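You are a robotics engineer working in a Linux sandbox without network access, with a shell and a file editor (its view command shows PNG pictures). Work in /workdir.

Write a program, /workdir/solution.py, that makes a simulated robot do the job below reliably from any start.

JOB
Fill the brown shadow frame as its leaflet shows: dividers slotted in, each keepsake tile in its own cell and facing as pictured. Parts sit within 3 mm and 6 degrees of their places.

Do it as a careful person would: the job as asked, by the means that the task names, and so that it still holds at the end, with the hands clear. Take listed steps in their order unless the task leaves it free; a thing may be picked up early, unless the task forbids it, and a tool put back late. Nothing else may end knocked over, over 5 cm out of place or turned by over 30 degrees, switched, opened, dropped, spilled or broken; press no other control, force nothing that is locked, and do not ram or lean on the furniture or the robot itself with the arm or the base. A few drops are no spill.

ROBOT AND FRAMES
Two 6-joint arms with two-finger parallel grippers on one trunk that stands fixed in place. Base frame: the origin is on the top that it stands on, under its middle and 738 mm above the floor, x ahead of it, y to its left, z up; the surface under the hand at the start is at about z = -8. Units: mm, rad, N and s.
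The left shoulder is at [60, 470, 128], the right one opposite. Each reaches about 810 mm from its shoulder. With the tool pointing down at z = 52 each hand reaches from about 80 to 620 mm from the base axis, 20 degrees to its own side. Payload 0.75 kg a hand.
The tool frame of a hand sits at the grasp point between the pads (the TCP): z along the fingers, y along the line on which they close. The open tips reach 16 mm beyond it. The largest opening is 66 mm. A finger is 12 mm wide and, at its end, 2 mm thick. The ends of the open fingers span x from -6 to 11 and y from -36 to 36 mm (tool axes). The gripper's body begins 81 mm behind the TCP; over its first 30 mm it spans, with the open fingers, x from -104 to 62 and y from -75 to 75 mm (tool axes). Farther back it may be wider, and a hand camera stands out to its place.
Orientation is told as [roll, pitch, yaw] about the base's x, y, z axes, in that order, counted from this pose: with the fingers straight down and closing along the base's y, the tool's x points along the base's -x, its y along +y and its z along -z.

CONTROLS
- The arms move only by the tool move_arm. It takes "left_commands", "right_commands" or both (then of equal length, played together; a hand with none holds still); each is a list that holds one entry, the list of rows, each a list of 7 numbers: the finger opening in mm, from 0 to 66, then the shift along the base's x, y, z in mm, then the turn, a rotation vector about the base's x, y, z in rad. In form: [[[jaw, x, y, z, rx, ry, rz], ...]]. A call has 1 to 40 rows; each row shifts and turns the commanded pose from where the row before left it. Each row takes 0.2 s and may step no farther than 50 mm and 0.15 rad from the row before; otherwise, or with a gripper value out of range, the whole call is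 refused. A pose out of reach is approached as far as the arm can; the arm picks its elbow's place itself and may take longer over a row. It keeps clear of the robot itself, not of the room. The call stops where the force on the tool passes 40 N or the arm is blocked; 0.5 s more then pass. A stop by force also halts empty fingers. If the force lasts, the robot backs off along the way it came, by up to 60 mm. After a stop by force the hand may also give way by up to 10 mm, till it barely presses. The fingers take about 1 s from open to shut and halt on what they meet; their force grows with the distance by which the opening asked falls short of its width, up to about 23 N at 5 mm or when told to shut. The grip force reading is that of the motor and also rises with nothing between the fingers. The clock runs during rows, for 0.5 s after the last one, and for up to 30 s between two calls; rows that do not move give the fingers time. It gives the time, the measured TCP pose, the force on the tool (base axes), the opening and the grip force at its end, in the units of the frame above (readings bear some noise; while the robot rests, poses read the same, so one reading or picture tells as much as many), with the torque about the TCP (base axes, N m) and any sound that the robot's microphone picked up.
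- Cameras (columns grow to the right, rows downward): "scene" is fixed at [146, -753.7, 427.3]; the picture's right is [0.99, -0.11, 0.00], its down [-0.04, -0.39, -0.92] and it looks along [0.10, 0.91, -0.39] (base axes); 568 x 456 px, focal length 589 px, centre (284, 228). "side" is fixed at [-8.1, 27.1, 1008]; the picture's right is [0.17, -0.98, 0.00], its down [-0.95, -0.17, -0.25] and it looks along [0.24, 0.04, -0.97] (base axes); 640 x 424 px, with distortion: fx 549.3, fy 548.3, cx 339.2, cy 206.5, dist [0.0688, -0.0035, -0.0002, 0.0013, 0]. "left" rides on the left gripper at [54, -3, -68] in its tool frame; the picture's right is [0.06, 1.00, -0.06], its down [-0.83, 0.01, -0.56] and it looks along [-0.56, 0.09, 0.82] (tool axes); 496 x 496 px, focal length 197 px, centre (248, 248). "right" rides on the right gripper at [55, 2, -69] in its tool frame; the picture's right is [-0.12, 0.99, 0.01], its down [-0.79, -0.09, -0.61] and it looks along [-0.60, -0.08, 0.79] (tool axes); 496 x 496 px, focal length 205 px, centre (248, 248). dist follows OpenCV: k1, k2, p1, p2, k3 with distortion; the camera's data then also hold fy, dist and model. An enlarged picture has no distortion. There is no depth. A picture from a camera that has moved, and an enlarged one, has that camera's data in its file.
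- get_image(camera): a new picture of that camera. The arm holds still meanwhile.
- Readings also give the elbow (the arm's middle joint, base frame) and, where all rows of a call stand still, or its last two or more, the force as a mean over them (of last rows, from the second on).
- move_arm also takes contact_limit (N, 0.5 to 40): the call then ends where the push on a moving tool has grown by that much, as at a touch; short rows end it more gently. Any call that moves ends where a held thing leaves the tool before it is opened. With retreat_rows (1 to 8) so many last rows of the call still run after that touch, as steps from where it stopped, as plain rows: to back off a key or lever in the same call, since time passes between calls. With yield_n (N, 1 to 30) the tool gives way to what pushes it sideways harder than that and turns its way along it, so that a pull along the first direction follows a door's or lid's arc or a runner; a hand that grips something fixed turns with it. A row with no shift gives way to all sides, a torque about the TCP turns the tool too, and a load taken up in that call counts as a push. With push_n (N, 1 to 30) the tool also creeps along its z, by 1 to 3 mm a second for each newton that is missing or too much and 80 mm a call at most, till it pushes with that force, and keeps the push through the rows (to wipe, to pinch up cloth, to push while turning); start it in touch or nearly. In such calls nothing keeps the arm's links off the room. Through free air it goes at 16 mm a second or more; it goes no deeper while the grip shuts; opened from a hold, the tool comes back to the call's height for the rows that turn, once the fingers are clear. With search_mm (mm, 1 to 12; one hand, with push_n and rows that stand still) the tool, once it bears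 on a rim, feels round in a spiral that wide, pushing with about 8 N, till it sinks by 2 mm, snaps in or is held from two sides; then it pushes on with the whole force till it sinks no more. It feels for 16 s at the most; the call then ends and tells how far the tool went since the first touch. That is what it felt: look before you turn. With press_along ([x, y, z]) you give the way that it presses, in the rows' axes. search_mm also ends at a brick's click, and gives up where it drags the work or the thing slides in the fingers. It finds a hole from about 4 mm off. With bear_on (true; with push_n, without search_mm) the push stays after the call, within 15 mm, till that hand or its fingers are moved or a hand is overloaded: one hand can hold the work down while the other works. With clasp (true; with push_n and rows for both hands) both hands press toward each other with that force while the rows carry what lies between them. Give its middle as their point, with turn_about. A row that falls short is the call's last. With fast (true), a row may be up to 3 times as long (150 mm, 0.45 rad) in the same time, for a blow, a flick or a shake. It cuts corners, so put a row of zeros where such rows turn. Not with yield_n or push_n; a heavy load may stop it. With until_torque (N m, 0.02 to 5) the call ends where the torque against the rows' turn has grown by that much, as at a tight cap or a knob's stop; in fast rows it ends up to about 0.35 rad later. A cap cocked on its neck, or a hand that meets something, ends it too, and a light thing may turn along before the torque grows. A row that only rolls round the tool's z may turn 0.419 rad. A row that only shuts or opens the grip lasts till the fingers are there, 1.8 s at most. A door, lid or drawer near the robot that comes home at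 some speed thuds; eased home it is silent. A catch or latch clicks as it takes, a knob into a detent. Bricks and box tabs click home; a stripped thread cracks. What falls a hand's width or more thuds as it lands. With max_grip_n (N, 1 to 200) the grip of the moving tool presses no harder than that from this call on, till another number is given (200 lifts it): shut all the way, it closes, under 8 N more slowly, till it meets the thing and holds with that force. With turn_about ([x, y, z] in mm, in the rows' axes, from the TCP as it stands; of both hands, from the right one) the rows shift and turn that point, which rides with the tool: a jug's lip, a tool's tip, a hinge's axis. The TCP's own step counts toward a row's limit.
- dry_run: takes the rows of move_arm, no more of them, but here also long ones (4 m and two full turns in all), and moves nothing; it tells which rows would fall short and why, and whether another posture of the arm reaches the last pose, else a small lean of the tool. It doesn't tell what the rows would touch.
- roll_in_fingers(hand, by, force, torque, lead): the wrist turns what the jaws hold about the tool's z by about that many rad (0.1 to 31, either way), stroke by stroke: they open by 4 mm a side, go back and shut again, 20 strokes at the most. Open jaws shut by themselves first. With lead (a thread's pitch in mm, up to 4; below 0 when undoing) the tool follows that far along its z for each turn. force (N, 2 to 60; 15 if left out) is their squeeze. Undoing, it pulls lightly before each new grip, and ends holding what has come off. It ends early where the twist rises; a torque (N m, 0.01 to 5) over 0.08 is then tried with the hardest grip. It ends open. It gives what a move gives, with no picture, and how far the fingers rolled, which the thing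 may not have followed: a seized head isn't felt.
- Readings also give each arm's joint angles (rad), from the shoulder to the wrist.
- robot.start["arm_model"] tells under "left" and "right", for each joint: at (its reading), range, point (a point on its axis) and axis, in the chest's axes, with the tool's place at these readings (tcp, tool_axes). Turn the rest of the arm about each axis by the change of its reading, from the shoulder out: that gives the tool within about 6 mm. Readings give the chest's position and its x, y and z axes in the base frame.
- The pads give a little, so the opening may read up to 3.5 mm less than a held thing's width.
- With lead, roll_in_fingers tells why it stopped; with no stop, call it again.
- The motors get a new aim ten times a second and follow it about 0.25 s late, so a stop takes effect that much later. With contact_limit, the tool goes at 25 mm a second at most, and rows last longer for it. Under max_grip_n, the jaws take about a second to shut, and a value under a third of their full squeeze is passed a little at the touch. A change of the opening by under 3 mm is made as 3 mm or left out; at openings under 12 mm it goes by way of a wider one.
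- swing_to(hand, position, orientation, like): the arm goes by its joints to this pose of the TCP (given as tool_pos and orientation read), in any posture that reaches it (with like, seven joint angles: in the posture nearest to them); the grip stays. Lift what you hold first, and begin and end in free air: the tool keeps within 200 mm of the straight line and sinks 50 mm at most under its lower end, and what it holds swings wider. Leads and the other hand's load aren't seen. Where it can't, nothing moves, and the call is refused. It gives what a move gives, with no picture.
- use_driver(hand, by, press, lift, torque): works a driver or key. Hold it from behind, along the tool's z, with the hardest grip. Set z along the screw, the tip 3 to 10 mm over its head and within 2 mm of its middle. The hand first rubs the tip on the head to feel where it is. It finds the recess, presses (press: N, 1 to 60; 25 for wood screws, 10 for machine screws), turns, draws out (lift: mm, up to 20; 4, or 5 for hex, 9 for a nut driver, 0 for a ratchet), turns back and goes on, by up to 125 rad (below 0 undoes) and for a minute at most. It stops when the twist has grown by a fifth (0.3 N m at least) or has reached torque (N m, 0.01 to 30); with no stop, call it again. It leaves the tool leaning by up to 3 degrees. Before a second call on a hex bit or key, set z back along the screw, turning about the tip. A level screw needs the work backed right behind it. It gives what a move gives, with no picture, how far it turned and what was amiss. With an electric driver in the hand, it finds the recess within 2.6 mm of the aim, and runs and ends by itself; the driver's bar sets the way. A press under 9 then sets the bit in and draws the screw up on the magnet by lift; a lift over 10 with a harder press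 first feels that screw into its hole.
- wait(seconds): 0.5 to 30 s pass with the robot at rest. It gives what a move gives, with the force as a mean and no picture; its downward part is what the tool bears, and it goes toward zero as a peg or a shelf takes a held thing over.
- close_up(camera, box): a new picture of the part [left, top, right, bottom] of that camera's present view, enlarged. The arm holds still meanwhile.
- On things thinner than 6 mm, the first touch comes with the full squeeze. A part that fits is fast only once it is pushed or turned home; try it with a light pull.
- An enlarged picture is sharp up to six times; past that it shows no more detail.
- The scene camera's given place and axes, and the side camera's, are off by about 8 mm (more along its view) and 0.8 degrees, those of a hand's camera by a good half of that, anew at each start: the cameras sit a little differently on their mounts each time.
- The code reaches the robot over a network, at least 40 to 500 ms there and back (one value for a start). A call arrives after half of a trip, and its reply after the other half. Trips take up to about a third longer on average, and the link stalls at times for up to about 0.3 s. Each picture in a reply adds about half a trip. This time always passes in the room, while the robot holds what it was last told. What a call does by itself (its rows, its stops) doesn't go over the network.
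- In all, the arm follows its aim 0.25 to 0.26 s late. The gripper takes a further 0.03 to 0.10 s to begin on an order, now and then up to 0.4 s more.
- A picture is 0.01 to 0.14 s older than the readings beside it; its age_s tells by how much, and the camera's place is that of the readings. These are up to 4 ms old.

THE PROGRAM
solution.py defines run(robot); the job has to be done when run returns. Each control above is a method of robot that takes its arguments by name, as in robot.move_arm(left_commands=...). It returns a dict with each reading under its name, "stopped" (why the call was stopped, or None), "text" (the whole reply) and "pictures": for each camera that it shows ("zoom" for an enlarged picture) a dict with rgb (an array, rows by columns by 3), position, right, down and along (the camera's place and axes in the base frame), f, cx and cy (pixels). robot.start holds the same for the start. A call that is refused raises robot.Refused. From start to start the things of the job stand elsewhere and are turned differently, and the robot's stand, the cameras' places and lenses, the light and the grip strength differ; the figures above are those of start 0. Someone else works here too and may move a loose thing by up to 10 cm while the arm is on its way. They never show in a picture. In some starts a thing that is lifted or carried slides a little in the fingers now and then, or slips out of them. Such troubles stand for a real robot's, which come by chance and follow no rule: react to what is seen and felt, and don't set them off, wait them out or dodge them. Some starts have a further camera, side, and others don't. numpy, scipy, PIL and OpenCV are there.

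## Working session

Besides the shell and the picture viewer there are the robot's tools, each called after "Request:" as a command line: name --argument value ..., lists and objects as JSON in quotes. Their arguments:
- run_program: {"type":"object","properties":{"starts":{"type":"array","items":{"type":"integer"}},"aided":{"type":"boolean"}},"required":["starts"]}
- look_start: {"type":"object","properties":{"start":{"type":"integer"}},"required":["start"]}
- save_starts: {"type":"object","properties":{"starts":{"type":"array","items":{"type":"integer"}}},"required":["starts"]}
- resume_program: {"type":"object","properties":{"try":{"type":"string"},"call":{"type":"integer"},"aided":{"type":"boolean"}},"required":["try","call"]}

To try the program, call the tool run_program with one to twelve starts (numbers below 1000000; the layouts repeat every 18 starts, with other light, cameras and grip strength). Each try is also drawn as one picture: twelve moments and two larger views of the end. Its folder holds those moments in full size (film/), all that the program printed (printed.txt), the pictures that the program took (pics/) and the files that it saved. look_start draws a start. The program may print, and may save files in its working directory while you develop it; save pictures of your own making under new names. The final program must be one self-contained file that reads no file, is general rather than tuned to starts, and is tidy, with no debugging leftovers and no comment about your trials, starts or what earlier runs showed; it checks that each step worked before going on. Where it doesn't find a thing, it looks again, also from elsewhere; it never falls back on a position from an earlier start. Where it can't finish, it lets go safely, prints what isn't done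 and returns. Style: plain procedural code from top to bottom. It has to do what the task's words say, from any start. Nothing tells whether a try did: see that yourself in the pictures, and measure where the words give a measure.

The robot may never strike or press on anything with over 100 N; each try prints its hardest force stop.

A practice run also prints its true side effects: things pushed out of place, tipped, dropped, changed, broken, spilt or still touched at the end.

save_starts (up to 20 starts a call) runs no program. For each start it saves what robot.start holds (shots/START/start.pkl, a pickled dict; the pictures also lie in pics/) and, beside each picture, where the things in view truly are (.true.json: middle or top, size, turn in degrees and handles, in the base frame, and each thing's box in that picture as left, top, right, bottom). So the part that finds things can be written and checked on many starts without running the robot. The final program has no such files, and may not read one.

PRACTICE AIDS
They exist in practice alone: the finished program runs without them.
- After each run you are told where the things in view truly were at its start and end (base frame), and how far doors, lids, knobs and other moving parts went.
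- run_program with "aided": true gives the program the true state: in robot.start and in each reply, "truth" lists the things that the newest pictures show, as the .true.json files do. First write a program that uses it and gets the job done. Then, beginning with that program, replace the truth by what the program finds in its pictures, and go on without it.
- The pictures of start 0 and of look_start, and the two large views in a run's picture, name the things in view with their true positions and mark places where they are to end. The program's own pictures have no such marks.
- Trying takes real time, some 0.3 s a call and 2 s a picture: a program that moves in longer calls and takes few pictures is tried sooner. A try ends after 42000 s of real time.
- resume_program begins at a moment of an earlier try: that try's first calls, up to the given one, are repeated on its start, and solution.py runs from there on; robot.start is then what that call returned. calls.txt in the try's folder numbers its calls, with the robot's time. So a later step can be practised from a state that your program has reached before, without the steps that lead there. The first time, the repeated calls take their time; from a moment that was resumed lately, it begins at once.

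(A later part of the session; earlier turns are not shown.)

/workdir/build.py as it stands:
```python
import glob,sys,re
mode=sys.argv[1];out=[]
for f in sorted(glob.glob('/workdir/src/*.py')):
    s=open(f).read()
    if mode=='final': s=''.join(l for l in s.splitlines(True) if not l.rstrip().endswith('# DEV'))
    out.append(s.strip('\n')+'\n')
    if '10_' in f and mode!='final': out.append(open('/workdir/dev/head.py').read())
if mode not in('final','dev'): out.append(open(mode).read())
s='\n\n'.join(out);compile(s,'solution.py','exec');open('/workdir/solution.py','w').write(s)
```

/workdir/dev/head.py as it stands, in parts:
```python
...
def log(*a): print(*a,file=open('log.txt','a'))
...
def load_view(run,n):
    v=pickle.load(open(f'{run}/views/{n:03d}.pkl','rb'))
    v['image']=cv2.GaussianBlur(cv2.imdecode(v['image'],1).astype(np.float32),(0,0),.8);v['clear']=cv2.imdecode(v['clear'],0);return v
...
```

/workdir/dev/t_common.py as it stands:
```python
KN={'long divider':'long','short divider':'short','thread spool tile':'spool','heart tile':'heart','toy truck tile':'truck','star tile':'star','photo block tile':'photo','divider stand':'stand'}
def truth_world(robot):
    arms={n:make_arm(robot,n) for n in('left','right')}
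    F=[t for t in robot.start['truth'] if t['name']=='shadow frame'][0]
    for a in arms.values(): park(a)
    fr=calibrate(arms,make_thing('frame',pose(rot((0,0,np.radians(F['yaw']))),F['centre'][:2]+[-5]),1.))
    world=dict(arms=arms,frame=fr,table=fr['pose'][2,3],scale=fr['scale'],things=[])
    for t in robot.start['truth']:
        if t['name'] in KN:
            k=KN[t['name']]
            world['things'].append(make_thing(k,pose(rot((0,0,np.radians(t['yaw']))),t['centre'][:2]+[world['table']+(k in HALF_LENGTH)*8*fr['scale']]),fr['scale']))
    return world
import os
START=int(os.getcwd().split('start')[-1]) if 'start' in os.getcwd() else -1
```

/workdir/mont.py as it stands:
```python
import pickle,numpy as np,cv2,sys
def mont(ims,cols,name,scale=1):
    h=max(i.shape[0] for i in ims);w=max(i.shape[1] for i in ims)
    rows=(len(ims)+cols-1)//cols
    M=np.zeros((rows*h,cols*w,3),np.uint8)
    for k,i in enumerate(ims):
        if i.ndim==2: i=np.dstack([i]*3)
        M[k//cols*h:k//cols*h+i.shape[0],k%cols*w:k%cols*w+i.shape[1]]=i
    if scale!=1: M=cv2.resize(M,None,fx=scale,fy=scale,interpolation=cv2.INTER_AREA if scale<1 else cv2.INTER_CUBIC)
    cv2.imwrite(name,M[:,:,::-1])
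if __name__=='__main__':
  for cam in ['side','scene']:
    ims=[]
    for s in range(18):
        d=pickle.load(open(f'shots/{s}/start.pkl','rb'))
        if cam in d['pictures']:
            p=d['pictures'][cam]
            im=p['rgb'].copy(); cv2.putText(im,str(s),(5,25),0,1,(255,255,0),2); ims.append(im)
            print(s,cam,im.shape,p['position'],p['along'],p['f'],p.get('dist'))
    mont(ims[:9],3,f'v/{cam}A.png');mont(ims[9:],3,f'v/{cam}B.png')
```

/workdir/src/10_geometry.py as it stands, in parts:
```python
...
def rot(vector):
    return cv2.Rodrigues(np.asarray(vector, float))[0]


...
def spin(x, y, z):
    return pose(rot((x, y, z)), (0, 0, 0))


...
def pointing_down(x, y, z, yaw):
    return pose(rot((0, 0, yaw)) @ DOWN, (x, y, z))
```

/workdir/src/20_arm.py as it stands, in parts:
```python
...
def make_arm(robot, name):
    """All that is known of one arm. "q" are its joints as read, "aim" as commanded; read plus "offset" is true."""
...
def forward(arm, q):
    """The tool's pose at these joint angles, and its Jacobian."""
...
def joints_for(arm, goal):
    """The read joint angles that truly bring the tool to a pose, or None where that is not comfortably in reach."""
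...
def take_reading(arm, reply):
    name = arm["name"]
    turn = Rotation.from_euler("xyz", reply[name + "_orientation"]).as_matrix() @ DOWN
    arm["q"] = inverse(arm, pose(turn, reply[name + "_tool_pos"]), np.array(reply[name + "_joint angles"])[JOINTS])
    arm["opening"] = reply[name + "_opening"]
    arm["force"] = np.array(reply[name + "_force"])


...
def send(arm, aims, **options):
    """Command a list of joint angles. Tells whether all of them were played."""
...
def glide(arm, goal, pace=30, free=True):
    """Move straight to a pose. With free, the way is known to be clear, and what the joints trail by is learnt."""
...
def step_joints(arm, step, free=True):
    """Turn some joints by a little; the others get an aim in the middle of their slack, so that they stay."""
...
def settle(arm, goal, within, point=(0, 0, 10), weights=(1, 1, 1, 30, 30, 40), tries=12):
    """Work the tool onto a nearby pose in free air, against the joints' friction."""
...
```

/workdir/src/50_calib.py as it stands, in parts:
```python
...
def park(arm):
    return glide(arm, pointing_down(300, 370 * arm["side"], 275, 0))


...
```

Request:
run_program --starts '[9,27,45]' --aided true

```text
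start 9: the program ran to its end; ended at 185 s after 85 calls; force stops 0; side effects: tray spool broken; tray star broken; the hand isn't clear of tray dog; picture: runs/013_start9/film.png
truly, at the start (base frame, mm): shadow frame middle [217.0, 81.0, 11.0], turned -86.0 degrees; long divider middle [172.0, 261.0, 16.0], turned -76.0 degrees; short divider middle [244.0, 279.0, 16.0], turned 104.0 degrees; long divider middle [192.0, 265.0, 16.0], turned -77.0 degrees; short divider middle [280.0, 288.0, 16.0], turned 104.0 degrees; toy truck tile middle [369.0, -119.0, 15.0], turned 70.0 degrees; thread spool tile middle [100.0, -49.0, 18.0], turned 0.0 degrees; heart tile middle [388.0, -245.0, 14.0], turned -5.0 degrees; star tile middle [256.0, -189.0, 14.0], turned 161.0 degrees; photo block tile middle [318.0, -397.0, 14.0], turned 6.0 degrees; frame leaflet middle [520.0, 153.0, 124.0], turned -90.0 degrees; divider stand middle [226.0, 274.0, 6.0], turned -76.0 degrees
truly, at the end (base frame, mm): shadow frame middle [217.0, 81.0, 11.0], turned -86.0 degrees; long divider middle [172.0, 261.0, 16.0], turned -76.0 degrees; short divider middle [244.0, 279.0, 16.0], turned 104.0 degrees; long divider middle [192.0, 265.0, 16.0], turned -77.0 degrees; short divider middle [280.0, 288.0, 16.0], turned 104.0 degrees; toy truck tile middle [369.0, -119.0, 15.0], turned 70.0 degrees; thread spool tile middle [100.0, -50.0, 18.0], turned 0.0 degrees; heart tile middle [389.0, -245.0, 14.0], turned -5.0 degrees; star tile middle [256.0, -190.0, 14.0], turned 160.0 degrees; photo block tile middle [318.0, -397.0, 14.0], turned 6.0 degrees; title cover middle [358.0, -554.0, 15.0], turned -80.0 degrees; pink album page middle [262.0, -572.0, 16.0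], turned -80.0 degrees; yellow album page middle [453.0, -537.0, 16.0], turned -80.0 degrees; page rest middle [371.0, -625.0, 6.0], turned -80.0 degrees; divider stand middle [226.0, 274.0, 6.0], turned -76.0 degrees; frame leaflet middle [520.0, 153.0, 124.0], turned -90.0 degrees
/workdir/runs/013_start9 17:57:16
cal 73.27081513404846 11.642711776
truck 16.2 15.7 33.4 ["right joints allow a turn about the tool's z of: [3.316, -2.618]"]
spool 20.5 15.5 32.9 ["right joints allow a turn about the tool's z of: [1.396, -4.538]", 'heard: crack']
heart 28.7 24.7 33.0 ["right joints allow a turn about the tool's z of: [3.84, -2.094]"]
star 26.1 22.6 33.2 ["right joints allow a turn about the tool's z of: [2.967, -3.142]", 'heard: crack']
photo 24.0 23.0 33.0 ["right joints allow a turn about the tool's z of: [2.793, -3.142]"]
125.41588377952576 13.208668344 17:59:21

start 27: the program ran to its end; ended at 196 s after 81 calls; force stops 0; side effects: the hand isn't clear of tray dog; picture: runs/013_start27/film.png
truly, at the start (base frame, mm): shadow frame middle [217.0, 81.0, 11.0], turned -86.0 degrees; long divider middle [172.0, 261.0, 16.0], turned -76.0 degrees; short divider middle [244.0, 279.0, 16.0], turned 104.0 degrees; long divider middle [192.0, 265.0, 16.0], turned -77.0 degrees; short divider middle [280.0, 288.0, 16.0], turned 104.0 degrees; toy truck tile middle [369.0, -119.0, 15.0], turned 70.0 degrees; thread spool tile middle [100.0, -49.0, 18.0], turned 0.0 degrees; heart tile middle [388.0, -245.0, 14.0], turned -5.0 degrees; star tile middle [256.0, -189.0, 14.0], turned 161.0 degrees; photo block tile middle [318.0, -397.0, 14.0], turned 6.0 degrees; frame leaflet middle [520.0, 153.0, 124.0], turned -90.0 degrees; divider stand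 middle [226.0, 274.0, 6.0], turned -76.0 degrees
truly, at the end (base frame, mm): shadow frame middle [217.0, 81.0, 11.0], turned -86.0 degrees; long divider middle [172.0, 261.0, 16.0], turned -76.0 degrees; short divider middle [244.0, 279.0, 16.0], turned 104.0 degrees; long divider middle [192.0, 265.0, 16.0], turned -77.0 degrees; short divider middle [280.0, 288.0, 16.0], turned 104.0 degrees; toy truck tile middle [368.0, -119.0, 15.0], turned 70.0 degrees; thread spool tile middle [99.0, -50.0, 18.0], turned 0.0 degrees; heart tile middle [389.0, -246.0, 14.0], turned -5.0 degrees; star tile middle [256.0, -189.0, 14.0], turned 160.0 degrees; photo block tile middle [318.0, -398.0, 14.0], turned 6.0 degrees; title cover middle [358.0, -554.0, 15.0], turned -80.0 degrees; pink album page middle [262.0, -572.0, 16.0], turned -80.0 degrees; yellow album page middle [453.0, -537.0, 16.0], turned -80.0 degrees; page rest middle [371.0, -625.0, 6.0], turned -80.0 degrees; divider stand middle [226.0, 274.0, 6.0], turned -76.0 degrees; teal album page middle [384.0, -697.0, 16.0], turned -80.0 degrees
/workdir/runs/013_start27 17:57:16
cal 75.76064682006836 11.1280893
truck 16.2 16.2 13.5 ["right joints allow a turn about the tool's z of: [3.316, -2.618]"]
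spool 20.6 17.5 13.9 ["right joints allow a turn about the tool's z of: [1.396, -4.538]"]
heart 28.7 27.1 13.0 ["right joints allow a turn about the tool's z of: [3.84, -2.094]"]
star 26.2 24.8 12.8 ["right joints allow a turn about the tool's z of: [2.967, -3.142]"]
photo 24.0 23.4 12.6 ["right joints allow a turn about the tool's z of: [2.793, -3.142]"]
129.35788321495056 12.673320603 17:59:25

start 45: the program ran to its end; ended at 175 s after 84 calls; force stops 0; side effects: the hand isn't clear of tray dog; picture: runs/013_start45/film.png
truly, at the start (base frame, mm): shadow frame middle [217.0, 81.0, 11.0], turned -86.0 degrees; long divider middle [172.0, 261.0, 16.0], turned -76.0 degrees; short divider middle [244.0, 279.0, 16.0], turned 104.0 degrees; long divider middle [192.0, 265.0, 16.0], turned -77.0 degrees; short divider middle [280.0, 288.0, 16.0], turned 104.0 degrees; toy truck tile middle [369.0, -119.0, 15.0], turned 70.0 degrees; thread spool tile middle [100.0, -49.0, 18.0], turned 0.0 degrees; heart tile middle [388.0, -246.0, 14.0], turned -5.0 degrees; star tile middle [256.0, -189.0, 14.0], turned 161.0 degrees; photo block tile middle [318.0, -397.0, 14.0], turned 6.0 degrees; frame leaflet middle [520.0, 153.0, 124.0], turned -90.0 degrees; divider stand middle [226.0, 274.0, 6.0], turned -76.0 degrees
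truly, at the end (base frame, mm): shadow frame middle [217.0, 81.0, 11.0], turned -86.0 degrees; long divider middle [172.0, 261.0, 16.0], turned -76.0 degrees; short divider middle [244.0, 279.0, 16.0], turned 104.0 degrees; long divider middle [192.0, 265.0, 16.0], turned -77.0 degrees; short divider middle [280.0, 288.0, 16.0], turned 104.0 degrees; toy truck tile middle [369.0, -118.0, 15.0], turned 70.0 degrees; thread spool tile middle [100.0, -51.0, 18.0], turned 0.0 degrees; heart tile middle [388.0, -246.0, 14.0], turned -5.0 degrees; star tile middle [257.0, -190.0, 14.0], turned 159.0 degrees; photo block tile middle [318.0, -397.0, 14.0], turned 6.0 degrees; title cover middle [358.0, -554.0, 15.0], turned -80.0 degrees; pink album page middle [262.0, -572.0, 16.0], turned -80.0 degrees; yellow album page middle [453.0, -537.0, 16.0], turned -80.0 degrees; page rest middle [371.0, -626.0, 6.0], turned -80.0 degrees; divider stand middle [226.0, 274.0, 6.0], turned -76.0 degrees; back cover middle [288.0, -714.0, 32.0], turned -80.0 degrees
/workdir/runs/013_start45 17:57:16
cal 71.54435920715332 12.297242242
truck 16.1 16.3 7.6 ["right joints allow a turn about the tool's z of: [3.316, -2.618]"]
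spool 20.5 17.6 6.8 ["right joints allow a turn about the tool's z of: [1.396, -2.618]"]
heart 28.7 27.1 7.8 ["right joints allow a turn about the tool's z of: [3.84, -2.094]"]
star 26.1 24.9 7.7 ["right joints allow a turn about the tool's z of: [2.967, -3.142]"]
photo 24.0 23.5 8.4 ["right joints allow a turn about the tool's z of: [2.793, -3.142]"]
121.48914623260498 13.928913883 17:59:17
```

```bash
cd /workdir && grep -h -m2 "out of reach" runs/011_start9/log.txt runs/011_start3/log.txt | cut -c1-420; for s in 1 3; do sed -n '/^== long/,$p' runs/011_start$s/log.txt | grep -v "^left_\|^right_\|settled" | cut -c1-170 | head -17; done
```

```text
left hand out of reach, approached as far as the arm can: row 5 (row 5: the arm would meet the other ar
left hand out of reach, approached as far as the arm can: row 1 (row 1: the arm would meet the other arm
left hand out of reach, approached as far as the arm can: row 12 (row 12: the arm would meet the other
left hand out of reach, approached as far as the arm can: row 1 (row 1: the arm would meet the other a
== long left 0.15826418115798077 [ 3.7   0.   26.77  0.    0.    0.  ]
hover 29 0.8944723618090452 199 [-0.87  0.48  0.77  0.05 -0.13  0.11]
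shut 2.4 3.2554806226373536 [-0.38 -0.61  1.11  0.2   0.12  0.41]
  sight 30 [0.94 0.9  0.71] at [ 5.06 -1.21 34.27 -0.62 -1.68 -0.83] held [-0.21  0.29  0.49  0.31  0.08  0.01] [191.88  33.99] [ 0.3 -0.1  0.2]
  sight 32 [0.94 0.89 0.71] at [ 0.36 -0.82 29.02 -0.35 -0.51  0.03] held [-0.15 -0.04  0.32  0.41  0.01 -0.01] [191.91  33.84] [-0.2  1.2 -0.1]
  sight 34 [0.94 0.88 0.72] at [-0.18 -0.27 24.47  0.48 -0.16  0.09] held [-0.09 -0.05  0.68  0.44 -0.02 -0.04] [191.92  33.93] [ 0.2  1.4 -1.2]
  sight 36 [0.95 0.88 0.66] at [ 0.21 -2.19 23.16 -0.16 -0.01  0.01] held [-0.19 -0.23  0.75  0.26  0.09 -0.03] [191.9  33.7] [ 0.1 -2.1  1.5]
  sight 38 [0.94 0.89 0.67] at [ 0.2  -2.18 23.13 -0.28 -0.01  0.03] held [-0.63 -0.14  0.93  0.29  0.13  0.04] [192.36  33.89] [ 0.6 -2.3  3. ]
  sight 40 [0.94 0.88 0.66] at [-0.05 -1.9  22.93 -0.54  0.09  0.08] held [-0.2  -0.2   0.98  0.23  0.21  0.01] [191.97  33.71] [0.1 0.1 1.1]
  sight 42 [0.94 0.88 0.66] at [-0.06 -1.71 22.67 -0.43  0.2   0.2 ] held [-0.09 -0.2   1.04  0.1   0.31 -0.  ] [191.87  33.74] [-0.3 -1.8  6.7]
  sight 44 [0.94 0.87 0.67] at [-0.01 -1.66 22.61 -0.36  0.23  0.25] held [-0.23 -0.26  0.99  0.1   0.33 -0.06] [191.96  33.69] [-0.9  0.1  3.7]
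  sight 46 [0.94 0.87 0.67] at [ 0.04 -1.65 22.59 -0.39  0.23  0.26] held [-0.23 -0.    0.76  0.12  0.45 -0.07] [192.05  33.81] [ 0.1 -0.8  3.1]
  sight 48 [0.94 0.87 0.67] at [ 0.06 -1.68 22.61 -0.42  0.23  0.27] held [-0.15 -0.12  0.67  0.12  0.56  0.34] [191.87  33.71] [0.8 1.1 2.4]
  sight 50 [0.94 0.88 0.67] at [ 0.21 -1.69 22.64 -0.52  0.24  0.48] held [-0.44  0.02  0.57  0.22  0.66  0.25] [192.11  33.86] [-0.8  0.6  2. ]
  sight 52 [0.93 0.88 0.66] at [ 0.55 -1.71 22.59 -0.53  0.25  0.62] held [-0.29 -0.06  0.61  0.22  0.79 -0.  ] [192.04  33.67] [-0.5  0.5 -0.3]
  sight 54 [0.93 0.88 0.64] at [ 0.55 -1.65 22.6  -0.56  0.24  0.3 ] held [-0.35  0.2   0.77  0.26  0.86 -0.37] [192.02  33.91] [-0.7 -0.5  2.5]
== long left 0.1621933003507845 [ 3.7   0.   26.77  0.    0.    0.  ]
== long left 0.04853457541460751 [ 3.7   0.   23.89  0.    0.    0.  ]
hover 28 0.9631336405529954 217 [-0.26 -0.15  1.2  -0.01 -0.04  0.14]
shut 2.0 2.8612126639547126 [-0.9   0.21 -0.03  0.33 -0.03  0.16]
  sight 29 [1.   0.88 0.67] at [-1.11  0.55 32.68 -0.42 -0.02 -0.36] held [ 0.82 -0.42  0.73  0.32 -0.12 -0.24] [309.93  75.73] [-0.1  0.2  1.4]
  sight 31 [0.95 0.88 0.65] at [-0.19  0.31 25.02 -0.58  0.24 -0.3 ] held [ 0.49 -0.08  0.72  0.21 -0.16 -0.24] [309.81  75.76] [0.2 2.5 0.2]
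  sight 33 [0.98 0.88 0.66] at [ 0.32 -0.29 21.27 -0.43  0.26  0.14] held [ 0.33 -0.39  1.33  0.24 -0.15 -0.22] [310.01  75.88] [0.6 0.8 0.2]
  sight 35 [0.98 0.87 0.66] at [-0.11  1.   19.79  0.11 -0.13 -0.06] held [ 0.6  -0.32  1.35  0.14 -0.18 -0.22] [310.07  75.81] [ 0.3 -1.9  0.1]
  sight 37 [0.99 0.86 0.66] at [ 0.77  0.61 19.67 -0.07 -0.34  0.  ] held [ 0.43 -0.22  1.41  0.13 -0.2  -0.29] [309.97  75.67] [ 0.  -0.4  0.1]
  sight 39 [0.98 0.87 0.66] at [ 0.12  0.76 18.88  0.01 -0.28 -0.04] held [ 0.45 -0.36  1.54  0.01 -0.25 -0.3 ] [309.85  75.76] [ 0.8 -0.8  0.8]
  sight 41 [0.99 0.86 0.66] at [ 0.54  0.4  19.32 -0.15 -0.34  0.06] held [ 0.85 -0.34  1.47  0.   -0.2  -0.28] [309.75  75.71] [-1.   0.8  0.6]
  sight 43 [0.99 0.86 0.66] at [ 0.67  0.42 19.28 -0.16 -0.43  0.25] held [ 0.78 -0.4   1.45  0.03 -0.27 -0.26] [309.78  75.55] [-1.5  0.3  1.2]
  sight 45 [0.98 0.86 0.66] at [-0.61  0.34 16.44 -0.1   0.01  0.18] held [ 0.74 -0.27  1.77  0.26 -0.11 -0.07] [309.15  76.65] [ 1.3 -1.8  0.5]
  sight 47 [0.96 0.86 0.67] at [-0.09  0.66 15.78  0.07 -0.22 -0.12] held [ 0.42 -0.6   1.49  0.23 -0.1  -0.15] [309.31  76.39] [ 0.5 -1.2  0.3]
  sight 49 [0.96 0.86 0.74] at [-0.59  0.49 14.15  0.15 -0.3   0.08] held [ 0.61 -0.32  1.57 -0.03 -0.2  -0.17] [309.16  76.62] [-1.1  0.9 -0.2]
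  sight 51 [0.97 0.85 0.75] at [ 0.54  0.57 13.88  0.16 -0.32  0.06] held [ 0.18 -0.26  1.59 -0.16 -0.35 -0.08] [308.92  76.89] [-0.4  2.3  0.2]
  sight 53 [0.95 0.85 0.74] at [-0.21  0.59 13.85 -0.04 -0.12  0.06] held [ 0.48 -0.52  1.44 -0.24 -0.18 -0.07] [308.76  76.68] [ 0.1 -0.1  1. ]
  sight 55 [0.97 0.86 0.7 ] at [-0.27  0.44 12.32  0.03 -0.31 -0.11] held [ 0.44  0.01  1.53 -0.31 -0.24 -0.08] [309.09  76.78] [ 0.1 -1.2  0.9]
```

```bash
cd /workdir && for r in 005_start17 006_start17 007_start17 008_start17; do ls runs/$r | tr '\n' ' '; echo; sed -n '/^def run/,$p' runs/$r/solution.py | cut -c1-220; done
```

```text
calls.txt film film.png fit.pkl log.pkl pics printed.txt solution.py 
def run(robot):
    A=Arm(robot); tr={t['name']:t for t in robot.start['truth']}
    F=tr['shadow frame']; c=np.array(F['centre']); log=[]
    rng=np.random.default_rng(1)
    A.go('right',down([260,-380,280])); A.go('left',down([260,380,280]))
    for h,sg in(('left',1),('right',-1)):
        for i in range(22):
            yaw=-sg*0.6+1.5*np.sin(i*0.7)
            cam=np.array([rng.uniform(190,290),sg*rng.uniform(20,260),rng.uniform(190,330)])
            R=rot([0,0,yaw])@DOWN
            v=R@np.array([-0.12,0,1]);v/=np.linalg.norm(v);w=c-cam;w/=np.linalg.norm(w)
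            R=rot(np.cross(v,w)*rng.uniform(.75,1.05))@R
            T=pose(R,cam-R@[54,0,-68])
            r=A.go(h,T)
            p=A.zoom(h,tbox(F),25)
            log.append((h,T,{k:v for k,v in r.items() if k not in('truth','pictures')},p))
        A.go(h,down([260,sg*380,280]))
    pickle.dump((robot.start,log),open('log.pkl','wb'))
calls.txt film film.png pics printed.txt solution.py 
def run(robot):
    A=Arm(robot);h='left';m=robot.start['arm_model'][h];log=[]
    A.go('right',down([260,-380,280])); r=A.go('left',down([230,50,110]))
    qr=lambda r: ik(m,read_pose(r,h),np.array(r[h+'_joint angles'])[J])
    q0=ik(m,A.cmd[h],qr(r))
    def to(qs,**k):
        r=A.rows(h,[fk(m,q) for q in qs],**k);log.append((qs[-1]-q0,qr(r)-q0,r[h+'_force'],r[h+'_torque']))
    seq=np.r_[np.arange(0,10),np.arange(10,-10,-1),np.arange(-10,10),np.arange(10,-1,-1)]*0.003
    for a in seq: to([q0+a])
    for i in range(12): to([q0+1e-4*(i%2)])
    for i in range(8): to([q0+1e-4*(k%2) for k in range(10)])
    for i in range(8): to([q0+2e-3*(k%2) for k in range(10)])
    for i in range(12): to([q0+0.03*(-1)**i*(1-k/19)*(-1)**(k//2) for k in range(20)])
    for i in range(12): to([q0+0.03*(-1)**i*(1-k/9) for k in range(10)])
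    pickle.dump(log,open('log.pkl','wb'))
calls.txt film film.png log.pkl pics printed.txt solution.py 
def run(robot):
    A=Arm(robot);h='left';m=robot.start['arm_model'][h];log=[]
    A.go('right',down([260,-380,280])); r=A.go('left',down([230,50,110]))
    qr=lambda r: ik(m,read_pose(r,h),np.array(r[h+'_joint angles'])[J])
    q0=ik(m,A.cmd[h],qr(r))
    def to(qs,**k):
        r=A.rows(h,[fk(m,q) for q in qs],**k);log.append((qs[-1]-q0,qr(r)-q0,r[h+'_force'],r[h+'_torque']))
    seq=np.r_[np.arange(0,10),np.arange(10,-10,-1),np.arange(-10,10),np.arange(10,-1,-1)]*0.003
    for a in seq: to([q0+a])
    for i in range(12): to([q0+1e-4*(i%2)])
    for i in range(8): to([q0+1e-4*(k%2) for k in range(10)])
    for i in range(8): to([q0+2e-3*(k%2) for k in range(10)])
    for i in range(12): to([q0+0.018*(-1)**i*(1-k/19)*(-1)**(k//2) for k in range(20)])
    for i in range(12): to([q0+0.03*(-1)**i*(1-k/9) for k in range(10)])
    pickle.dump(log,open('log.pkl','wb'))
calls.txt film film.png log.pkl pics printed.txt solution.py 
def run(robot):
    L,R=make_arm(robot,'left'),make_arm(robot,'right');out=[]
    L['offset']=np.radians([-1.08,0.29,-0.3,1.03,1.98,0.15]);L['mount']=pose(rot(np.radians([0.06,0.32,-0.15])),[-2.03,-4.38,-1.56])@L['mount']
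    R['offset']=np.radians([-0.26,-0.39,0.13,2.55,-1.6,0.94]);R['mount']=pose(rot(np.radians([-0.25,-0.41,0.94])),[-1.88,-0.16,4.44])@R['mount']
    def rec(tag,a,p): out.append((tag,a['name'],tool_pose(a),a['mount'],a['opening'],p))
    for a in(L,R): glide(a,pointing_down(260,380*a['side'],280,0))
    tr=robot.start['truth'];rng=np.random.default_rng(0)
    F=[t for t in tr if t['name']=='shadow frame'][0]
    for a in (L,R):
        glide(a,pointing_down(200,49,60,-1.3*a['side']))
        for o in (66,45,25,4):
            set_jaw(a,o)
            for sg in(-1,1): rec('finger',a,zoom(a,apply(tool_pose(a),[[0,sg*(o/2+4),5]]),45))
            rec('fingers',a,robot.get_image(camera=a['name'])['pictures'][a['name']])
        for i in range(10):
            g=pointing_down(235+rng.uniform(-3,3),49+rng.uniform(-3,3),50+rng.uniform(-3,3),-1.3*a['side']+rng.uniform(-.03,.03))
            if i==0: glide(a,g)
            settle(a,g,0.5,weights=(1,1,.5,20,40,86),tries=20)
            rec('fine',a,robot.close_up(camera=a['name'],box=[0,0,496,496])['pictures']['zoom'])
        set_jaw(a,66);glide(a,shift(0,0,80)@g)
        for t in tr:
            if ('tile' in t['name'] and a is R) or ('stand' in t['name'] and a is L):
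                c=np.array(t['centre']);big=a is L
                for i in range(6):
                    az=i*2*np.pi/5+np.radians(t['yaw'])+.4;rr=(75 if not big else 110)*(i<5)
                    if glide(a,aimat(c+[rr*np.cos(az),rr*np.sin(az),160+90*big],c,-.8*a['side'])):
                        rec(t['name'],a,zoom(a,k0.tbox(t)))
        if a is R:
            glide(a,pointing_down(230,-100,250,0))
            glide(a,aimat(np.array([190,-40,370.]),np.array([420,0,60.]),0.2))
            rec('leaf',a,robot.get_image(camera=a['name'])['pictures'][a['name']])
        glide(a,pointing_down(260,380*a['side'],280,0))
    robot.close_up(camera='side',box=[180,0,430,165])
    print([(s[1],round(s[2],2)) for s in STAT])
    pickle.dump((robot.start,out),open('log.pkl','wb'))
```

```bash
cd /workdir && python3 -c "import matplotlib" 2>&1 | tail -1; python3 - <<'E'
import pickle,numpy as np
np.set_printoptions(suppress=True,precision=1,linewidth=200,floatmode='fixed')
L=pickle.load(open('runs/007_start17/log.pkl','rb'))
A=np.array([l[0] for l in L])*1e3;Q=np.array([l[1] for l in L])*1e3
for a,b in((10,35),(35,61),(61,89),(89,113)):
    print(' '.join(f'{x:5.1f}' for x in A[a:b,0]),'aim')
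    for j in range(6): print(' '.join(f'{x:5.1f}' for x in Q[a:b,j]))
    print()
E
```

```text
ModuleNotFoundError: No module named 'matplotlib'
 30.0  27.0  24.0  21.0  18.0  15.0  12.0   9.0   6.0   3.0   0.0  -3.0  -6.0  -9.0 -12.0 -15.0 -18.0 -21.0 -24.0 -27.0 -30.0 -27.0 -24.0 -21.0 -18.0 aim
 28.1  28.0  27.5  27.0  23.8  20.8  19.4  18.8  13.8  12.0   5.0   2.0   1.8  -5.6  -6.1 -10.5 -12.6 -16.2 -18.7 -23.3 -26.3 -26.9 -26.1 -23.8 -21.4
 13.7  18.1  17.9  19.0  17.0  17.4  17.9  16.8  13.3  13.4  11.7   4.9   4.8   0.5   0.3  -4.1 -10.2 -16.6 -16.9 -17.8 -17.7 -17.1 -16.9 -18.7 -18.2
 37.2  36.8  36.7  32.0  30.5  28.5  29.1  26.9  27.2  23.6  15.6  16.9   9.6   8.9   3.0   3.1   1.3   2.2  -0.9  -5.5 -14.1 -18.8 -19.3 -15.8 -13.7
 20.4  19.6  20.4  19.7  16.2  12.2   9.3   3.1   2.3  -2.5  -2.2  -8.6 -14.1 -13.5 -16.3 -20.0 -20.4 -22.4 -27.2 -28.0 -29.8 -29.7 -30.9 -30.1 -27.9
 23.4  24.5  19.6  25.1  20.0  16.2  14.1   7.7   1.0   1.9   2.1  -6.9  -4.7  -9.4  -9.9 -12.5 -24.2 -29.5 -33.4 -32.2 -32.1 -28.0 -22.7 -26.2 -23.5
 30.2  30.1  29.5  30.3  29.3  21.6  21.1  22.4  17.8  10.5   3.5   0.3   1.6  -5.9  -5.9  -9.3  -9.6 -12.9 -10.3 -23.9 -24.9 -25.6 -24.4 -24.3 -24.3

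-15.0 -12.0  -9.0  -6.0  -3.0   0.0   3.0   6.0   9.0  12.0  15.0  18.0  21.0  24.0  27.0  30.0  27.0  24.0  21.0  18.0  15.0  12.0   9.0   6.0   3.0   0.0 aim
-18.9 -16.5 -13.6 -12.3  -6.9  -5.1   2.9   4.1   7.7   8.6  12.0  14.1  17.0  22.8  24.7  31.0  31.0  30.3  30.2  25.1  20.5  19.8  17.1  11.9  10.7   7.2
-16.4 -17.4 -17.2 -17.5 -17.6 -14.2  -9.6  -9.4  -6.3   1.6   0.7   2.0   7.0  11.0  13.5  15.9  17.3  17.1  16.1  17.0  17.6  17.0  16.7  15.8  12.1   7.0
-13.9  -5.4  -1.7   4.0   5.8   8.7   8.0  12.6  15.5  14.0  20.7  23.8  25.6  26.7  31.6  33.8  32.8  35.7  36.8  36.0  34.5  29.2  17.3  18.6  18.4  17.2
-22.8 -19.4 -16.3 -10.9 -10.5  -3.9  -4.0  -4.0   1.4   8.6   8.5   9.0  16.3  16.3  20.7  21.5  21.6  20.4  14.9  13.5   9.8   6.5   3.0   3.4  -0.8  -6.0
-14.9 -17.7 -15.9 -15.9 -10.8  -3.6   3.2  -1.5   6.4  12.4   9.7  15.1  16.1  20.4  22.0  28.0  24.4  16.1  15.2  12.6  11.2  10.6  17.4   4.3  -0.8  -3.9
-13.9 -12.1  -9.8  -9.8  -4.4  -4.1   1.9   3.1   5.3   8.1   9.5  11.3  20.0  26.7  27.0  32.7  32.8  32.5  30.0  27.4  26.0  21.4  20.8  15.7  14.8  13.8

  0.0   0.1   0.0   0.1   0.0   0.1   0.0   0.1   0.0   0.1   0.0   0.1   0.1   0.1   0.1   0.1   0.1   0.1   0.1   0.1   2.0   2.0   2.0   2.0   2.0   2.0   2.0   2.0 aim
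  7.0   7.0   7.0   6.8   7.3   7.3   7.3   7.3   6.7   6.7   6.8   7.1   6.9   6.5   7.3   7.5   6.7   7.3   6.8   7.3   6.2   6.2   6.1   6.4   6.1   5.8   6.4   6.5
  7.9   7.9   7.9   8.0   7.4   7.4   7.4   7.4   6.6   6.6   5.7   6.2   5.0   4.5   4.8   5.7   5.2   5.5   4.7   4.7   5.7   5.2   4.8   4.3   5.6   4.7   5.1   4.6
 15.8  15.8  15.8  15.6  16.8  16.8  16.8  16.8  16.4  16.4  17.4  16.6  17.5  18.2  17.8  16.4  17.3  16.7  17.9  17.6  12.1  13.8  14.1  12.3  10.4  11.8  11.2  11.9
 -6.0  -6.0  -6.0  -6.0  -6.4  -6.4  -6.4  -6.4  -6.0  -6.0  -6.4  -7.2  -6.4  -5.7  -7.2  -8.0  -6.0  -7.2  -6.4  -7.2  -6.7  -7.2  -6.0  -6.4  -6.0  -5.3  -6.8  -6.8
 -3.4  -3.4  -3.4  -3.4  -8.4  -8.4  -8.4  -8.4  -8.1  -8.1  -7.3  -5.2  -6.7  -8.8 -10.3  -7.9  -7.5  -4.5  -6.8 -10.0   4.4  -1.3   1.4  -0.8   4.3   1.9   0.5   0.3
 13.5  13.5  13.5  13.3  14.0  14.0  14.0  14.0  13.4  13.4  13.5  14.1  13.6  13.1  14.3  14.7  13.3  14.2  13.5  14.3  12.9  13.1  12.7  13.1  12.6  12.2  13.2  13.3

  0.0   0.0   0.0   0.0   0.0   0.0   0.0   0.0   0.0   0.0   0.0   0.0   0.0   0.0   0.0   0.0   0.0   0.0   0.0   0.0   0.0   0.0   0.0   0.0 aim
  1.2   0.1   2.4   2.4   1.5   2.9   0.6   2.0   1.4   2.4   5.1  -0.8   7.3  -7.0  10.7   0.1   9.5   0.4   6.6  -4.3   7.6  -6.5   7.1  -6.8
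 -7.6  -0.5  -9.3  -4.0  -3.4  -6.2  -4.1  -6.7  -7.9  -6.5  -4.4  -9.6   2.0 -18.5   2.0 -22.4   6.6 -22.1   2.9 -20.5   4.9 -18.6  -0.3 -23.2
 17.0  14.3  12.9   7.6  15.0  13.1  15.5  14.0  19.4  11.2  12.8  13.2  26.0  11.9  20.7   6.7  14.7   9.7  20.3  13.6  20.0  17.5  26.1  13.9
 -2.7  -5.5 -10.2  -6.3  -5.4  -9.0 -10.2  -9.0  -7.3 -12.3 -10.2  -9.5  -9.5  -8.5  -7.8 -10.9  -8.4  -9.9  -7.2  -8.8  -6.6  -8.6  -7.7  -8.7
 -8.3  -0.9   2.2   3.6   1.4   1.4  -0.2   1.1   0.8  -1.9   2.7   5.6   0.7  -2.2   7.6   1.8  13.1  -1.1   5.2  -4.1   4.8  -7.8   1.4  -1.8
  0.9  -2.4   5.0   4.1   5.9   5.2   3.3   6.4   5.3  10.7   5.8   1.6   9.8  -4.9  14.7   0.7  11.6   0.9  10.5   0.9  11.3  -4.3  12.1  -2.6
```

```bash
cd /workdir && python3 - <<'E'
import pickle,numpy as np
np.set_printoptions(suppress=True,precision=1,linewidth=220,floatmode='fixed')
for r in('011_start9','011_start1','011_start3'):
    S,_=pickle.load(open(f'runs/{r}/steps.pkl','rb'))
    for n in('left','right'):
        T=[s for s in S if s[0]==n and (s[2]==0).any() and np.abs(s[2]).max()<.02]
        st=np.array([s[2] for s in T])*1e3;w=np.array([s[4]-s[1] for s in T])*1e3
        f=lambda m,x:np.array([np.sqrt(np.mean(x[m[:,j],j]**2)) for j in range(6)])
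        print(r,n,len(T),'still',f(st==0,w),'moved',f(st!=0,w-st),'bias',np.array([np.mean(((w-st)*np.sign(st))[st[:,j]!=0,j]) for j in range(6)]),'slack',np.median([s[5][:,1] for s in T],0)*1e3)
S,_=pickle.load(open(f'runs/011_start3/steps.pkl','rb'))
for s in S[2:24]: print('step',s[2]*1e3,'went',(s[4]-s[1])*1e3,'aim-q',(s[3]-s[4])*1e3)
E
```

```text
011_start9 left 82 still [0.5 0.6 1.0 1.6 1.7 1.8] moved [1.9 2.6 1.5 2.5 3.7 3.3] bias [-0.6 -1.0 -1.1 -0.4  1.6 -0.5] slack [5.9 8.8 7.2 1.2 1.2 4.4]
011_start9 right 52 still [0.5 0.8 3.4 1.7 4.2 2.1] moved [2.6 3.4 3.7 2.6 3.8 3.7] bias [-0.5 -1.9 -1.7 -0.5  0.4 -0.3] slack [4.4 8.9 2.3 3.0 1.0 5.6]
011_start1 left 45 still [0.7 0.9 1.1 1.8 2.9 0.9] moved [1.7 2.2 3.9 3.0 3.8 2.7] bias [ 0.2 -1.0 -0.5 -0.7  1.1 -0.2] slack [5.3 9.7 6.7 2.9 1.1 5.5]
011_start1 right 94 still [1.2 1.3 1.8 2.2 4.4 2.1] moved [2.9 4.9 5.6 3.9 4.1 4.0] bias [-1.2 -2.0 -3.6 -1.0 -0.8  0.2] slack [ 3.8 11.0  5.8  1.3  1.0  5.1]
011_start3 left 55 still [0.4 1.6 2.0 1.3 3.7 1.5] moved [1.3 2.3 3.3 2.4 3.1 3.3] bias [-0.5 -1.0 -1.1 -0.2 -0.7 -0.4] slack [3.7 8.1 4.2 1.3 1.4 4.1]
011_start3 right 56 still [0.4 1.7 4.4 1.7 5.5 1.1] moved [1.5 3.8 7.4 2.2 5.3 3.7] bias [-1.1 -1.9  1.0 -0.4 -2.2  0.7] slack [4.5 8.2 1.2 1.4 1.0 3.8]
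step [-1.1 12.5  0.0  0.0 -4.5 -2.4] went [ 0.9 11.2  1.0  0.0 -5.5 -1.1] aim-q [  9.7  20.0  -8.5 -21.0 -17.6  20.4]
step [  0.0  14.8   0.0   0.0 -12.6   6.3] went [ -0.4  14.9   1.8   2.2 -13.0  -0.1] aim-q [  4.1   9.7 -20.1 -12.2   5.1  16.2]
step [ 0.6  6.4  0.0  0.0 -3.6  6.1] went [ 2.2  5.9  3.1 -4.8 -8.6 13.0] aim-q [  6.0  10.2 -21.3  -9.3  10.0   7.3]
step [ 0.0 -4.1  3.2 -2.7  0.0  0.0] went [-0.4 -1.2  1.0  0.4  4.0 -2.0] aim-q [  2.7  -9.4 -16.5 -14.8   5.4   7.7]
step [ 0.0 -2.0  0.0 -2.1  0.0  0.0] went [-0.1 -0.1  0.2 -4.3 -1.0  1.5] aim-q [  2.4 -10.9 -24.3 -11.0   7.8   7.3]
step [ 1.0 -1.8  0.0  0.0  0.0  0.0] went [0.0 0.0 0.0 0.0 0.0 0.0] aim-q [  7.1 -11.9 -24.1 -10.6   6.8   8.7]
step [ 1.0 -1.8  0.0  0.0  0.0  0.0] went [-0.0  0.6 -1.1  0.1  1.4  1.9] aim-q [  7.7 -13.3 -23.0 -10.7   5.4   6.8]
step [ 1.1 -1.9  0.0  0.0  0.0  0.0] went [ 0.1 -0.2 -0.7  0.0  1.9  0.1] aim-q [  8.1 -13.5 -23.3 -10.6   4.9   8.7]
step [ 1.0 -1.5  0.0  0.0  0.0  0.0] went [ 0.2 -1.4  0.6  0.1  2.7  0.2] aim-q [  8.4 -12.7 -24.7 -10.7   4.1   8.6]
step [ 0.8  0.0  0.0  0.0 -5.4 -1.6] went [ 1.0  2.1 -2.5 -0.3 -9.6 -0.9] aim-q [  7.6  -4.5 -21.6 -10.3   8.2   3.7]
step [ 0.0 -4.2  6.0  0.0  0.0  0.0] went [-0.2 -1.3  1.8 -0.1 -2.5 -1.1] aim-q [  4.0 -18.1 -11.5 -10.5   9.3   9.6]
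step [ 0.0 -4.1  6.3  0.0  0.0  0.0] went [-0.0 -2.8  2.4  0.0  1.5 -0.0] aim-q [  3.9 -17.8  -9.9 -10.6   6.7   8.5]
step [0.0 0.0 2.4 0.0 0.0 0.0] went [ 0.0 -1.4  3.6  0.0 -2.1  0.0] aim-q [  3.9  -7.6 -13.4 -10.6  10.3   8.4]
step [  2.2   3.1   7.0  -5.3 -10.8   5.0] went [  1.4   0.2   7.2  -7.6 -10.3   4.2] aim-q [  8.6   1.9 -12.9  -9.9   7.8  13.5]
step [ 0.7  6.2  1.6  1.9 -6.4  2.1] went [ 0.2 -0.8  1.4  1.5 -5.3  0.6] aim-q [  8.4   6.0 -12.5  -8.6   7.2  14.3]
step [ 2.0  3.6  5.1 -1.0 -3.1  1.1] went [-0.1 -1.5  4.1 -0.5 -1.2 -1.3] aim-q [  9.9   4.0 -11.7 -12.8   6.4  15.2]
step [-0.4  7.2 -0.9  0.8 -1.9  0.9] went [-0.5 -0.3 -1.5  2.2 -0.7 -0.6] aim-q [  0.1   6.5 -22.0 -10.4   7.1  14.3]
step [ 0.9  8.8 -3.8 -1.6 -0.0  1.6] went [-0.3 -0.5  0.8 -0.5 -2.6  3.1] aim-q [  9.0   8.3 -27.1 -13.4  10.9  11.4]
step [ 2.0  5.3  1.8 -2.7 -0.1  1.3] went [ 2.5 -1.0 10.9 -5.8 -5.5  6.1] aim-q [  7.4   5.3 -21.7  -9.2  13.7   8.0]
step [  1.1   8.6   3.1  -2.4 -12.5  -0.1] went [-0.0 -0.9  3.4 -3.9 -7.3 -3.6] aim-q [  8.9   8.5 -13.0 -10.7   3.1   7.6]
step [-1.1  9.3  1.4  1.8 -8.4  7.2] went [-1.2 -1.1  7.2  3.4 -7.6  3.4] aim-q [  0.1   9.4 -18.5 -10.6   7.5  16.7]
step [-1.1 11.6 -3.1  3.3 -4.1 -4.9] went [-1.2  2.0 -3.4  2.1  2.9 -1.3] aim-q [  0.2   8.5 -22.3  -7.8   1.3   0.5]
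```

```bash
cd /workdir && cat > dev/w4.py <<'E'
exec(open('/workdir/dev/load.py').read())
class R: start=pickle.load(open('shots/17/start.pkl','rb'))
a=make_arm(R,'left')
L=pickle.load(open('runs/007_start17/log.pkl','rb'))
q0=joints_for(a,pointing_down(230,50,110,0));J=forward(a,q0)[1]
Q=np.array([l[1] for l in L])
Rz=np.kron(np.eye(2),rot((0,0,q0[0])))
D=(Q@J.T@Rz.T)*[1,1,1,1e3,1e3,1e3]
for j in range(6): print(' '.join(f'{x:5.1f}' for x in D[61:101,j]))
for r,s in(('011_start9',9),('011_start1',1),('011_start3',3)):
    S,_=pickle.load(open(f'runs/{r}/steps.pkl','rb'))
    for n in('left','right'):
        R.start=pickle.load(open(f'shots/{s}/start.pkl','rb'));a=make_arm(R,n)
        for lo,hi in((1,2),(3,5)):
          E=np.array([np.kron(np.eye(2),rot((0,0,s[1][0])))@forward(a,s[1])[1]@(s[4]-s[1]-s[2])*[1,1,1,1e3,1e3,1e3] for s in S if s[0]==n and lo<=(s[2]!=0).sum()<=hi and np.abs(s[2]).max()<.02])
          print(r,n,len(E),np.median(np.abs(E),0)*1.48)
E
python3 dev/w4.py
```

```text
 -3.8  -3.8  -3.8  -3.8  -3.1  -3.1  -3.1  -3.1  -3.0  -3.0  -3.5  -3.7  -3.6  -3.4  -3.0  -3.1  -3.4  -3.8  -3.7  -3.0  -4.3  -3.7  -4.3  -3.3  -3.8  -3.7  -3.3  -3.4  -2.9  -3.8  -3.8  -2.7  -4.4  -3.8  -4.2  -4.0  -5.4  -2.6  -4.0  -4.6
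 -2.0  -2.0  -2.0  -1.9  -2.1  -2.1  -2.1  -2.1  -1.9  -1.9  -1.8  -1.8  -1.9  -1.9  -1.9  -1.9  -1.9  -1.9  -1.8  -1.9  -1.5  -1.4  -1.6  -1.7  -1.6  -1.6  -1.6  -1.6  -0.0   1.0   0.9   0.1   0.4   0.5   1.7   0.8   0.8   1.3  -0.3   2.2
 -8.2  -8.2  -8.2  -8.2  -8.2  -8.2  -8.2  -8.2  -7.7  -7.7  -7.6  -7.7  -7.3  -7.3  -7.3  -7.3  -7.3  -7.4  -7.3  -7.2  -6.1  -6.3  -6.3  -5.5  -5.5  -5.5  -5.5  -5.5  -1.5  -3.9   0.5  -0.4  -2.8  -1.0  -2.6  -1.0  -2.0  -0.3  -1.7   0.5
  5.8   5.8   5.8   5.8   6.2   6.2   6.2   6.2   5.9   5.9   6.2   6.9   6.2   5.5   7.0   7.7   5.9   6.9   6.2   7.0   6.5   6.9   5.8   6.2   5.8   5.1   6.6   6.6   2.6   5.3   9.8   6.1   5.2   8.7   9.9   8.7   7.1  11.9   9.9   9.1
 20.3  20.3  20.3  20.3  15.8  15.8  15.8  15.8  14.9  14.9  15.8  17.7  15.8  14.0  12.3  14.2  14.9  17.7  15.8  12.3  22.1  17.7  20.3  15.8  20.3  18.4  16.8  16.8   1.1  13.0   5.7   7.2  13.0   8.3  11.1   8.4  12.3   2.8  11.1   9.2
  5.1   5.1   5.1   5.1   5.1   5.1   5.1   5.1   5.1   5.1   5.1   5.1   5.1   5.1   5.1   5.1   5.1   5.1   5.1   5.1   5.0   5.1   5.0   5.1   5.0   5.0   5.0   5.1  -1.0  -4.0   0.0   0.0   3.0   0.0   0.1   2.1   2.0   5.1  -1.9   0.0
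011_start9 left 39 [0.25 0.38 0.14 0.88 2.12 2.76]
011_start9 left 43 [0.74 0.67 1.09 2.48 3.92 2.42]
011_start9 right 23 [0.7  0.59 1.48 3.58 4.34 2.78]
011_start9 right 29 [0.31 0.54 1.16 4.04 3.09 2.33]
011_start1 left 18 [0.79 0.23 0.68 0.67 3.83 0.29]
011_start1 left 27 [0.86 0.47 0.65 2.13 4.05 1.76]
011_start1 right 36 [0.62 0.83 0.83 3.86 3.37 2.15]
011_start1 right 58 [0.93 0.92 1.63 5.13 4.31 2.39]
011_start3 left 28 [0.4  0.38 1.16 0.12 2.92 0.82]
011_start3 left 27 [0.74 0.51 1.13 2.   4.15 2.52]
011_start3 right 21 [0.51 0.86 2.61 5.28 2.59 1.86]
011_start3 right 35 [0.74 1.15 1.24 5.76 3.61 3.52]
```

```bash
cd /workdir && cat > dev/w5.py <<'E'
exec(open('/workdir/dev/load.py').read())
for r,ns in(('011_start1',range(31,56,2)),('011_start9',range(141,168,2))):
    V=[load_view('runs/'+r,n) for n in ns]
    for v in V: print(v['arm'],round(v['f']),(v['q']-V[0]['q'])*1e3)
E
python3 dev/w5.py
```

```text
right 446 [0. 0. 0. 0. 0. 0.]
right 465 [ 0.  0. -0.  0.  0. -0.]
right 473 [ 0.19 -0.24  0.28  0.1  -0.12  0.04]
right 473 [ 0.19 -0.24  0.28  0.1  -0.12  0.04]
right 473 [ 0.19 -0.24  0.28  0.1  -0.12  0.04]
right 475 [ 0.19 -0.24  0.28  0.1  -0.12  0.04]
right 475 [ 0.19 -0.24  0.28  0.1  -0.12  0.04]
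right 475 [ 0.19 -0.24  0.28  0.1  -0.12  0.04]
right 475 [ 0.18 -0.22  0.26  0.08 -0.09  0.02]
right 475 [ 0.18 -0.22  0.26  0.08 -0.09  0.02]
right 475 [ 0.18 -0.22  0.26  0.08 -0.09  0.02]
right 473 [ 0.18  0.02  0.41  0.32 -0.18 -0.38]
right 473 [ 0.18  0.02  0.41  0.32 -0.18 -0.38]
left 458 [0. 0. 0. 0. 0. 0.]
left 460 [ 0. -0. -0.  0.  0. -0.]
left 460 [ 0.01  0.02 -0.02  0.01  0.04 -0.03]
left 460 [ 0.06 -0.29  0.28  0.07  0.11 -0.08]
left 460 [ 0.06 -0.29  0.28  0.07  0.11 -0.08]
left 460 [ 0.06 -0.3   0.28  0.06  0.09 -0.1 ]
left 460 [ 0.05 -0.3   0.28  0.08  0.09 -0.11]
left 460 [ 0.05 -0.3   0.28  0.08  0.09 -0.11]
left 458 [ 0.03 -0.3   0.27  0.14  0.04 -0.21]
left 458 [ 0.03 -0.3   0.27  0.14  0.04 -0.21]
left 460 [ 0.03 -0.3   0.27  0.14  0.04 -0.21]
left 458 [ 0.02 -0.29  0.25  0.18  0.06 -0.27]
left 458 [ 0.03 -0.28  0.24  0.18  0.06 -0.32]
left 460 [ 0.02 -0.28  0.24  0.19  0.04 -0.35]
```

```bash
cd /workdir && cat > dev/t_e4.py <<'E'
def run(robot):
    arms={n:make_arm(robot,n) for n in('left','right')}
    for a in arms.values(): park(a)
    a=arms['left']
    def show(tag,fn,n=12):
        Q=[]
        for i in range(n): fn(i);Q.append(a['q'])
        Q=(np.array(Q)-Q[0])*1e3
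        log(f'{tag:10s}',Q[2:].std(0),np.round(Q[:,4],1))
    for tilt in(0,.3,-.3):
        g=pointing_down(230,80,110,-1.16)@spin(0,tilt,0);glide(a,g);settle(a,g,.7,tries=8);log('tilt',tilt,a['q'],a['lead'].T*1e3)
        step_joints(a,np.zeros(6));q0=a['aim']
        show('wait',lambda i:take_reading(a,robot.wait(seconds=.5)))
        show('zero1',lambda i:send(a,[q0]))
        show('zero5',lambda i:send(a,[q0]*5))
        show('tiny2',lambda i:send(a,[q0+1e-4,q0]))
        show('wait',lambda i:take_reading(a,robot.wait(seconds=.5)),6)
        e=np.eye(6)
        show('j2',lambda i:send(a,[q0+e[1]*.004,q0]))
        show('j5',lambda i:send(a,[q0+e[4]*.02*k/5 for k in(5,5,4,3,2,1,0)]))
        show('j5slow',lambda i:send(a,[q0+e[4]*.02*k/15 for k in[15]+list(range(15,-1,-1))+[0]*3]))
        show('allslow',lambda i:send(a,[q0+.03*k/15 for k in[15]+list(range(15,-1,-1))+[0]*3]))
    log(robot.dry_run(left_commands=[[[66,0,-400,150,0,0,0]]])['text'][:600])
E
python3 build.py dev/t_e4.py
```

```text
(no output)
```

Request:
run_program --starts '[1]' --aided true

```text
start 1: the program ran to its end; ended at 728 s after 327 calls; force stops 0; side effects: none; picture: runs/014_start1/film.png
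truly, at the start (base frame, mm): shadow frame middle [194.0, 36.0, 14.0], turned 14.0 degrees; long divider middle [177.0, 243.0, 19.0], turned -57.0 degrees; short divider middle [250.0, 290.0, 20.0], turned 123.0 degrees; long divider middle [213.0, 266.0, 19.0], turned -57.0 degrees; short divider middle [286.0, 313.0, 20.0], turned 136.0 degrees; toy truck tile middle [322.0, -186.0, 18.0], turned 9.0 degrees; thread spool tile middle [354.0, -294.0, 21.0], turned 73.0 degrees; heart tile middle [247.0, -330.0, 17.0], turned -117.0 degrees; star tile middle [411.0, -23.0, 17.0], turned -47.0 degrees; photo block tile middle [504.0, -176.0, 17.0], turned -15.0 degrees; divider stand middle [231.0, 278.0, 8.0], turned -57.0 degrees; frame leaflet middle [547.0, 76.0, 123.0], turned -77.0 degrees
truly, at the end (base frame, mm): shadow frame middle [194.0, 36.0, 14.0], turned 14.0 degrees; long divider middle [177.0, 243.0, 19.0], turned -57.0 degrees; short divider middle [250.0, 290.0, 20.0], turned 123.0 degrees; long divider middle [213.0, 266.0, 19.0], turned -57.0 degrees; short divider middle [286.0, 313.0, 20.0], turned 136.0 degrees; toy truck tile middle [322.0, -186.0, 18.0], turned 9.0 degrees; thread spool tile middle [354.0, -294.0, 21.0], turned 73.0 degrees; heart tile middle [247.0, -330.0, 17.0], turned -117.0 degrees; star tile middle [411.0, -23.0, 17.0], turned -47.0 degrees; photo block tile middle [504.0, -176.0, 17.0], turned -15.0 degrees; divider stand middle [231.0, 278.0, 8.0], turned -57.0 degrees; pink album page middle [375.0, -518.0, 18.0], turned -94.0 degrees; frame leaflet middle [547.0, 76.0, 123.0], turned -77.0 degrees; title cover middle [472.0, -525.0, 16.0], turned -94.0 degrees; page rest middle [466.0, -604.0, 7.0], turned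 -94.0 degrees; back cover middle [365.0, -676.0, 34.0], turned -94.0 degrees
```

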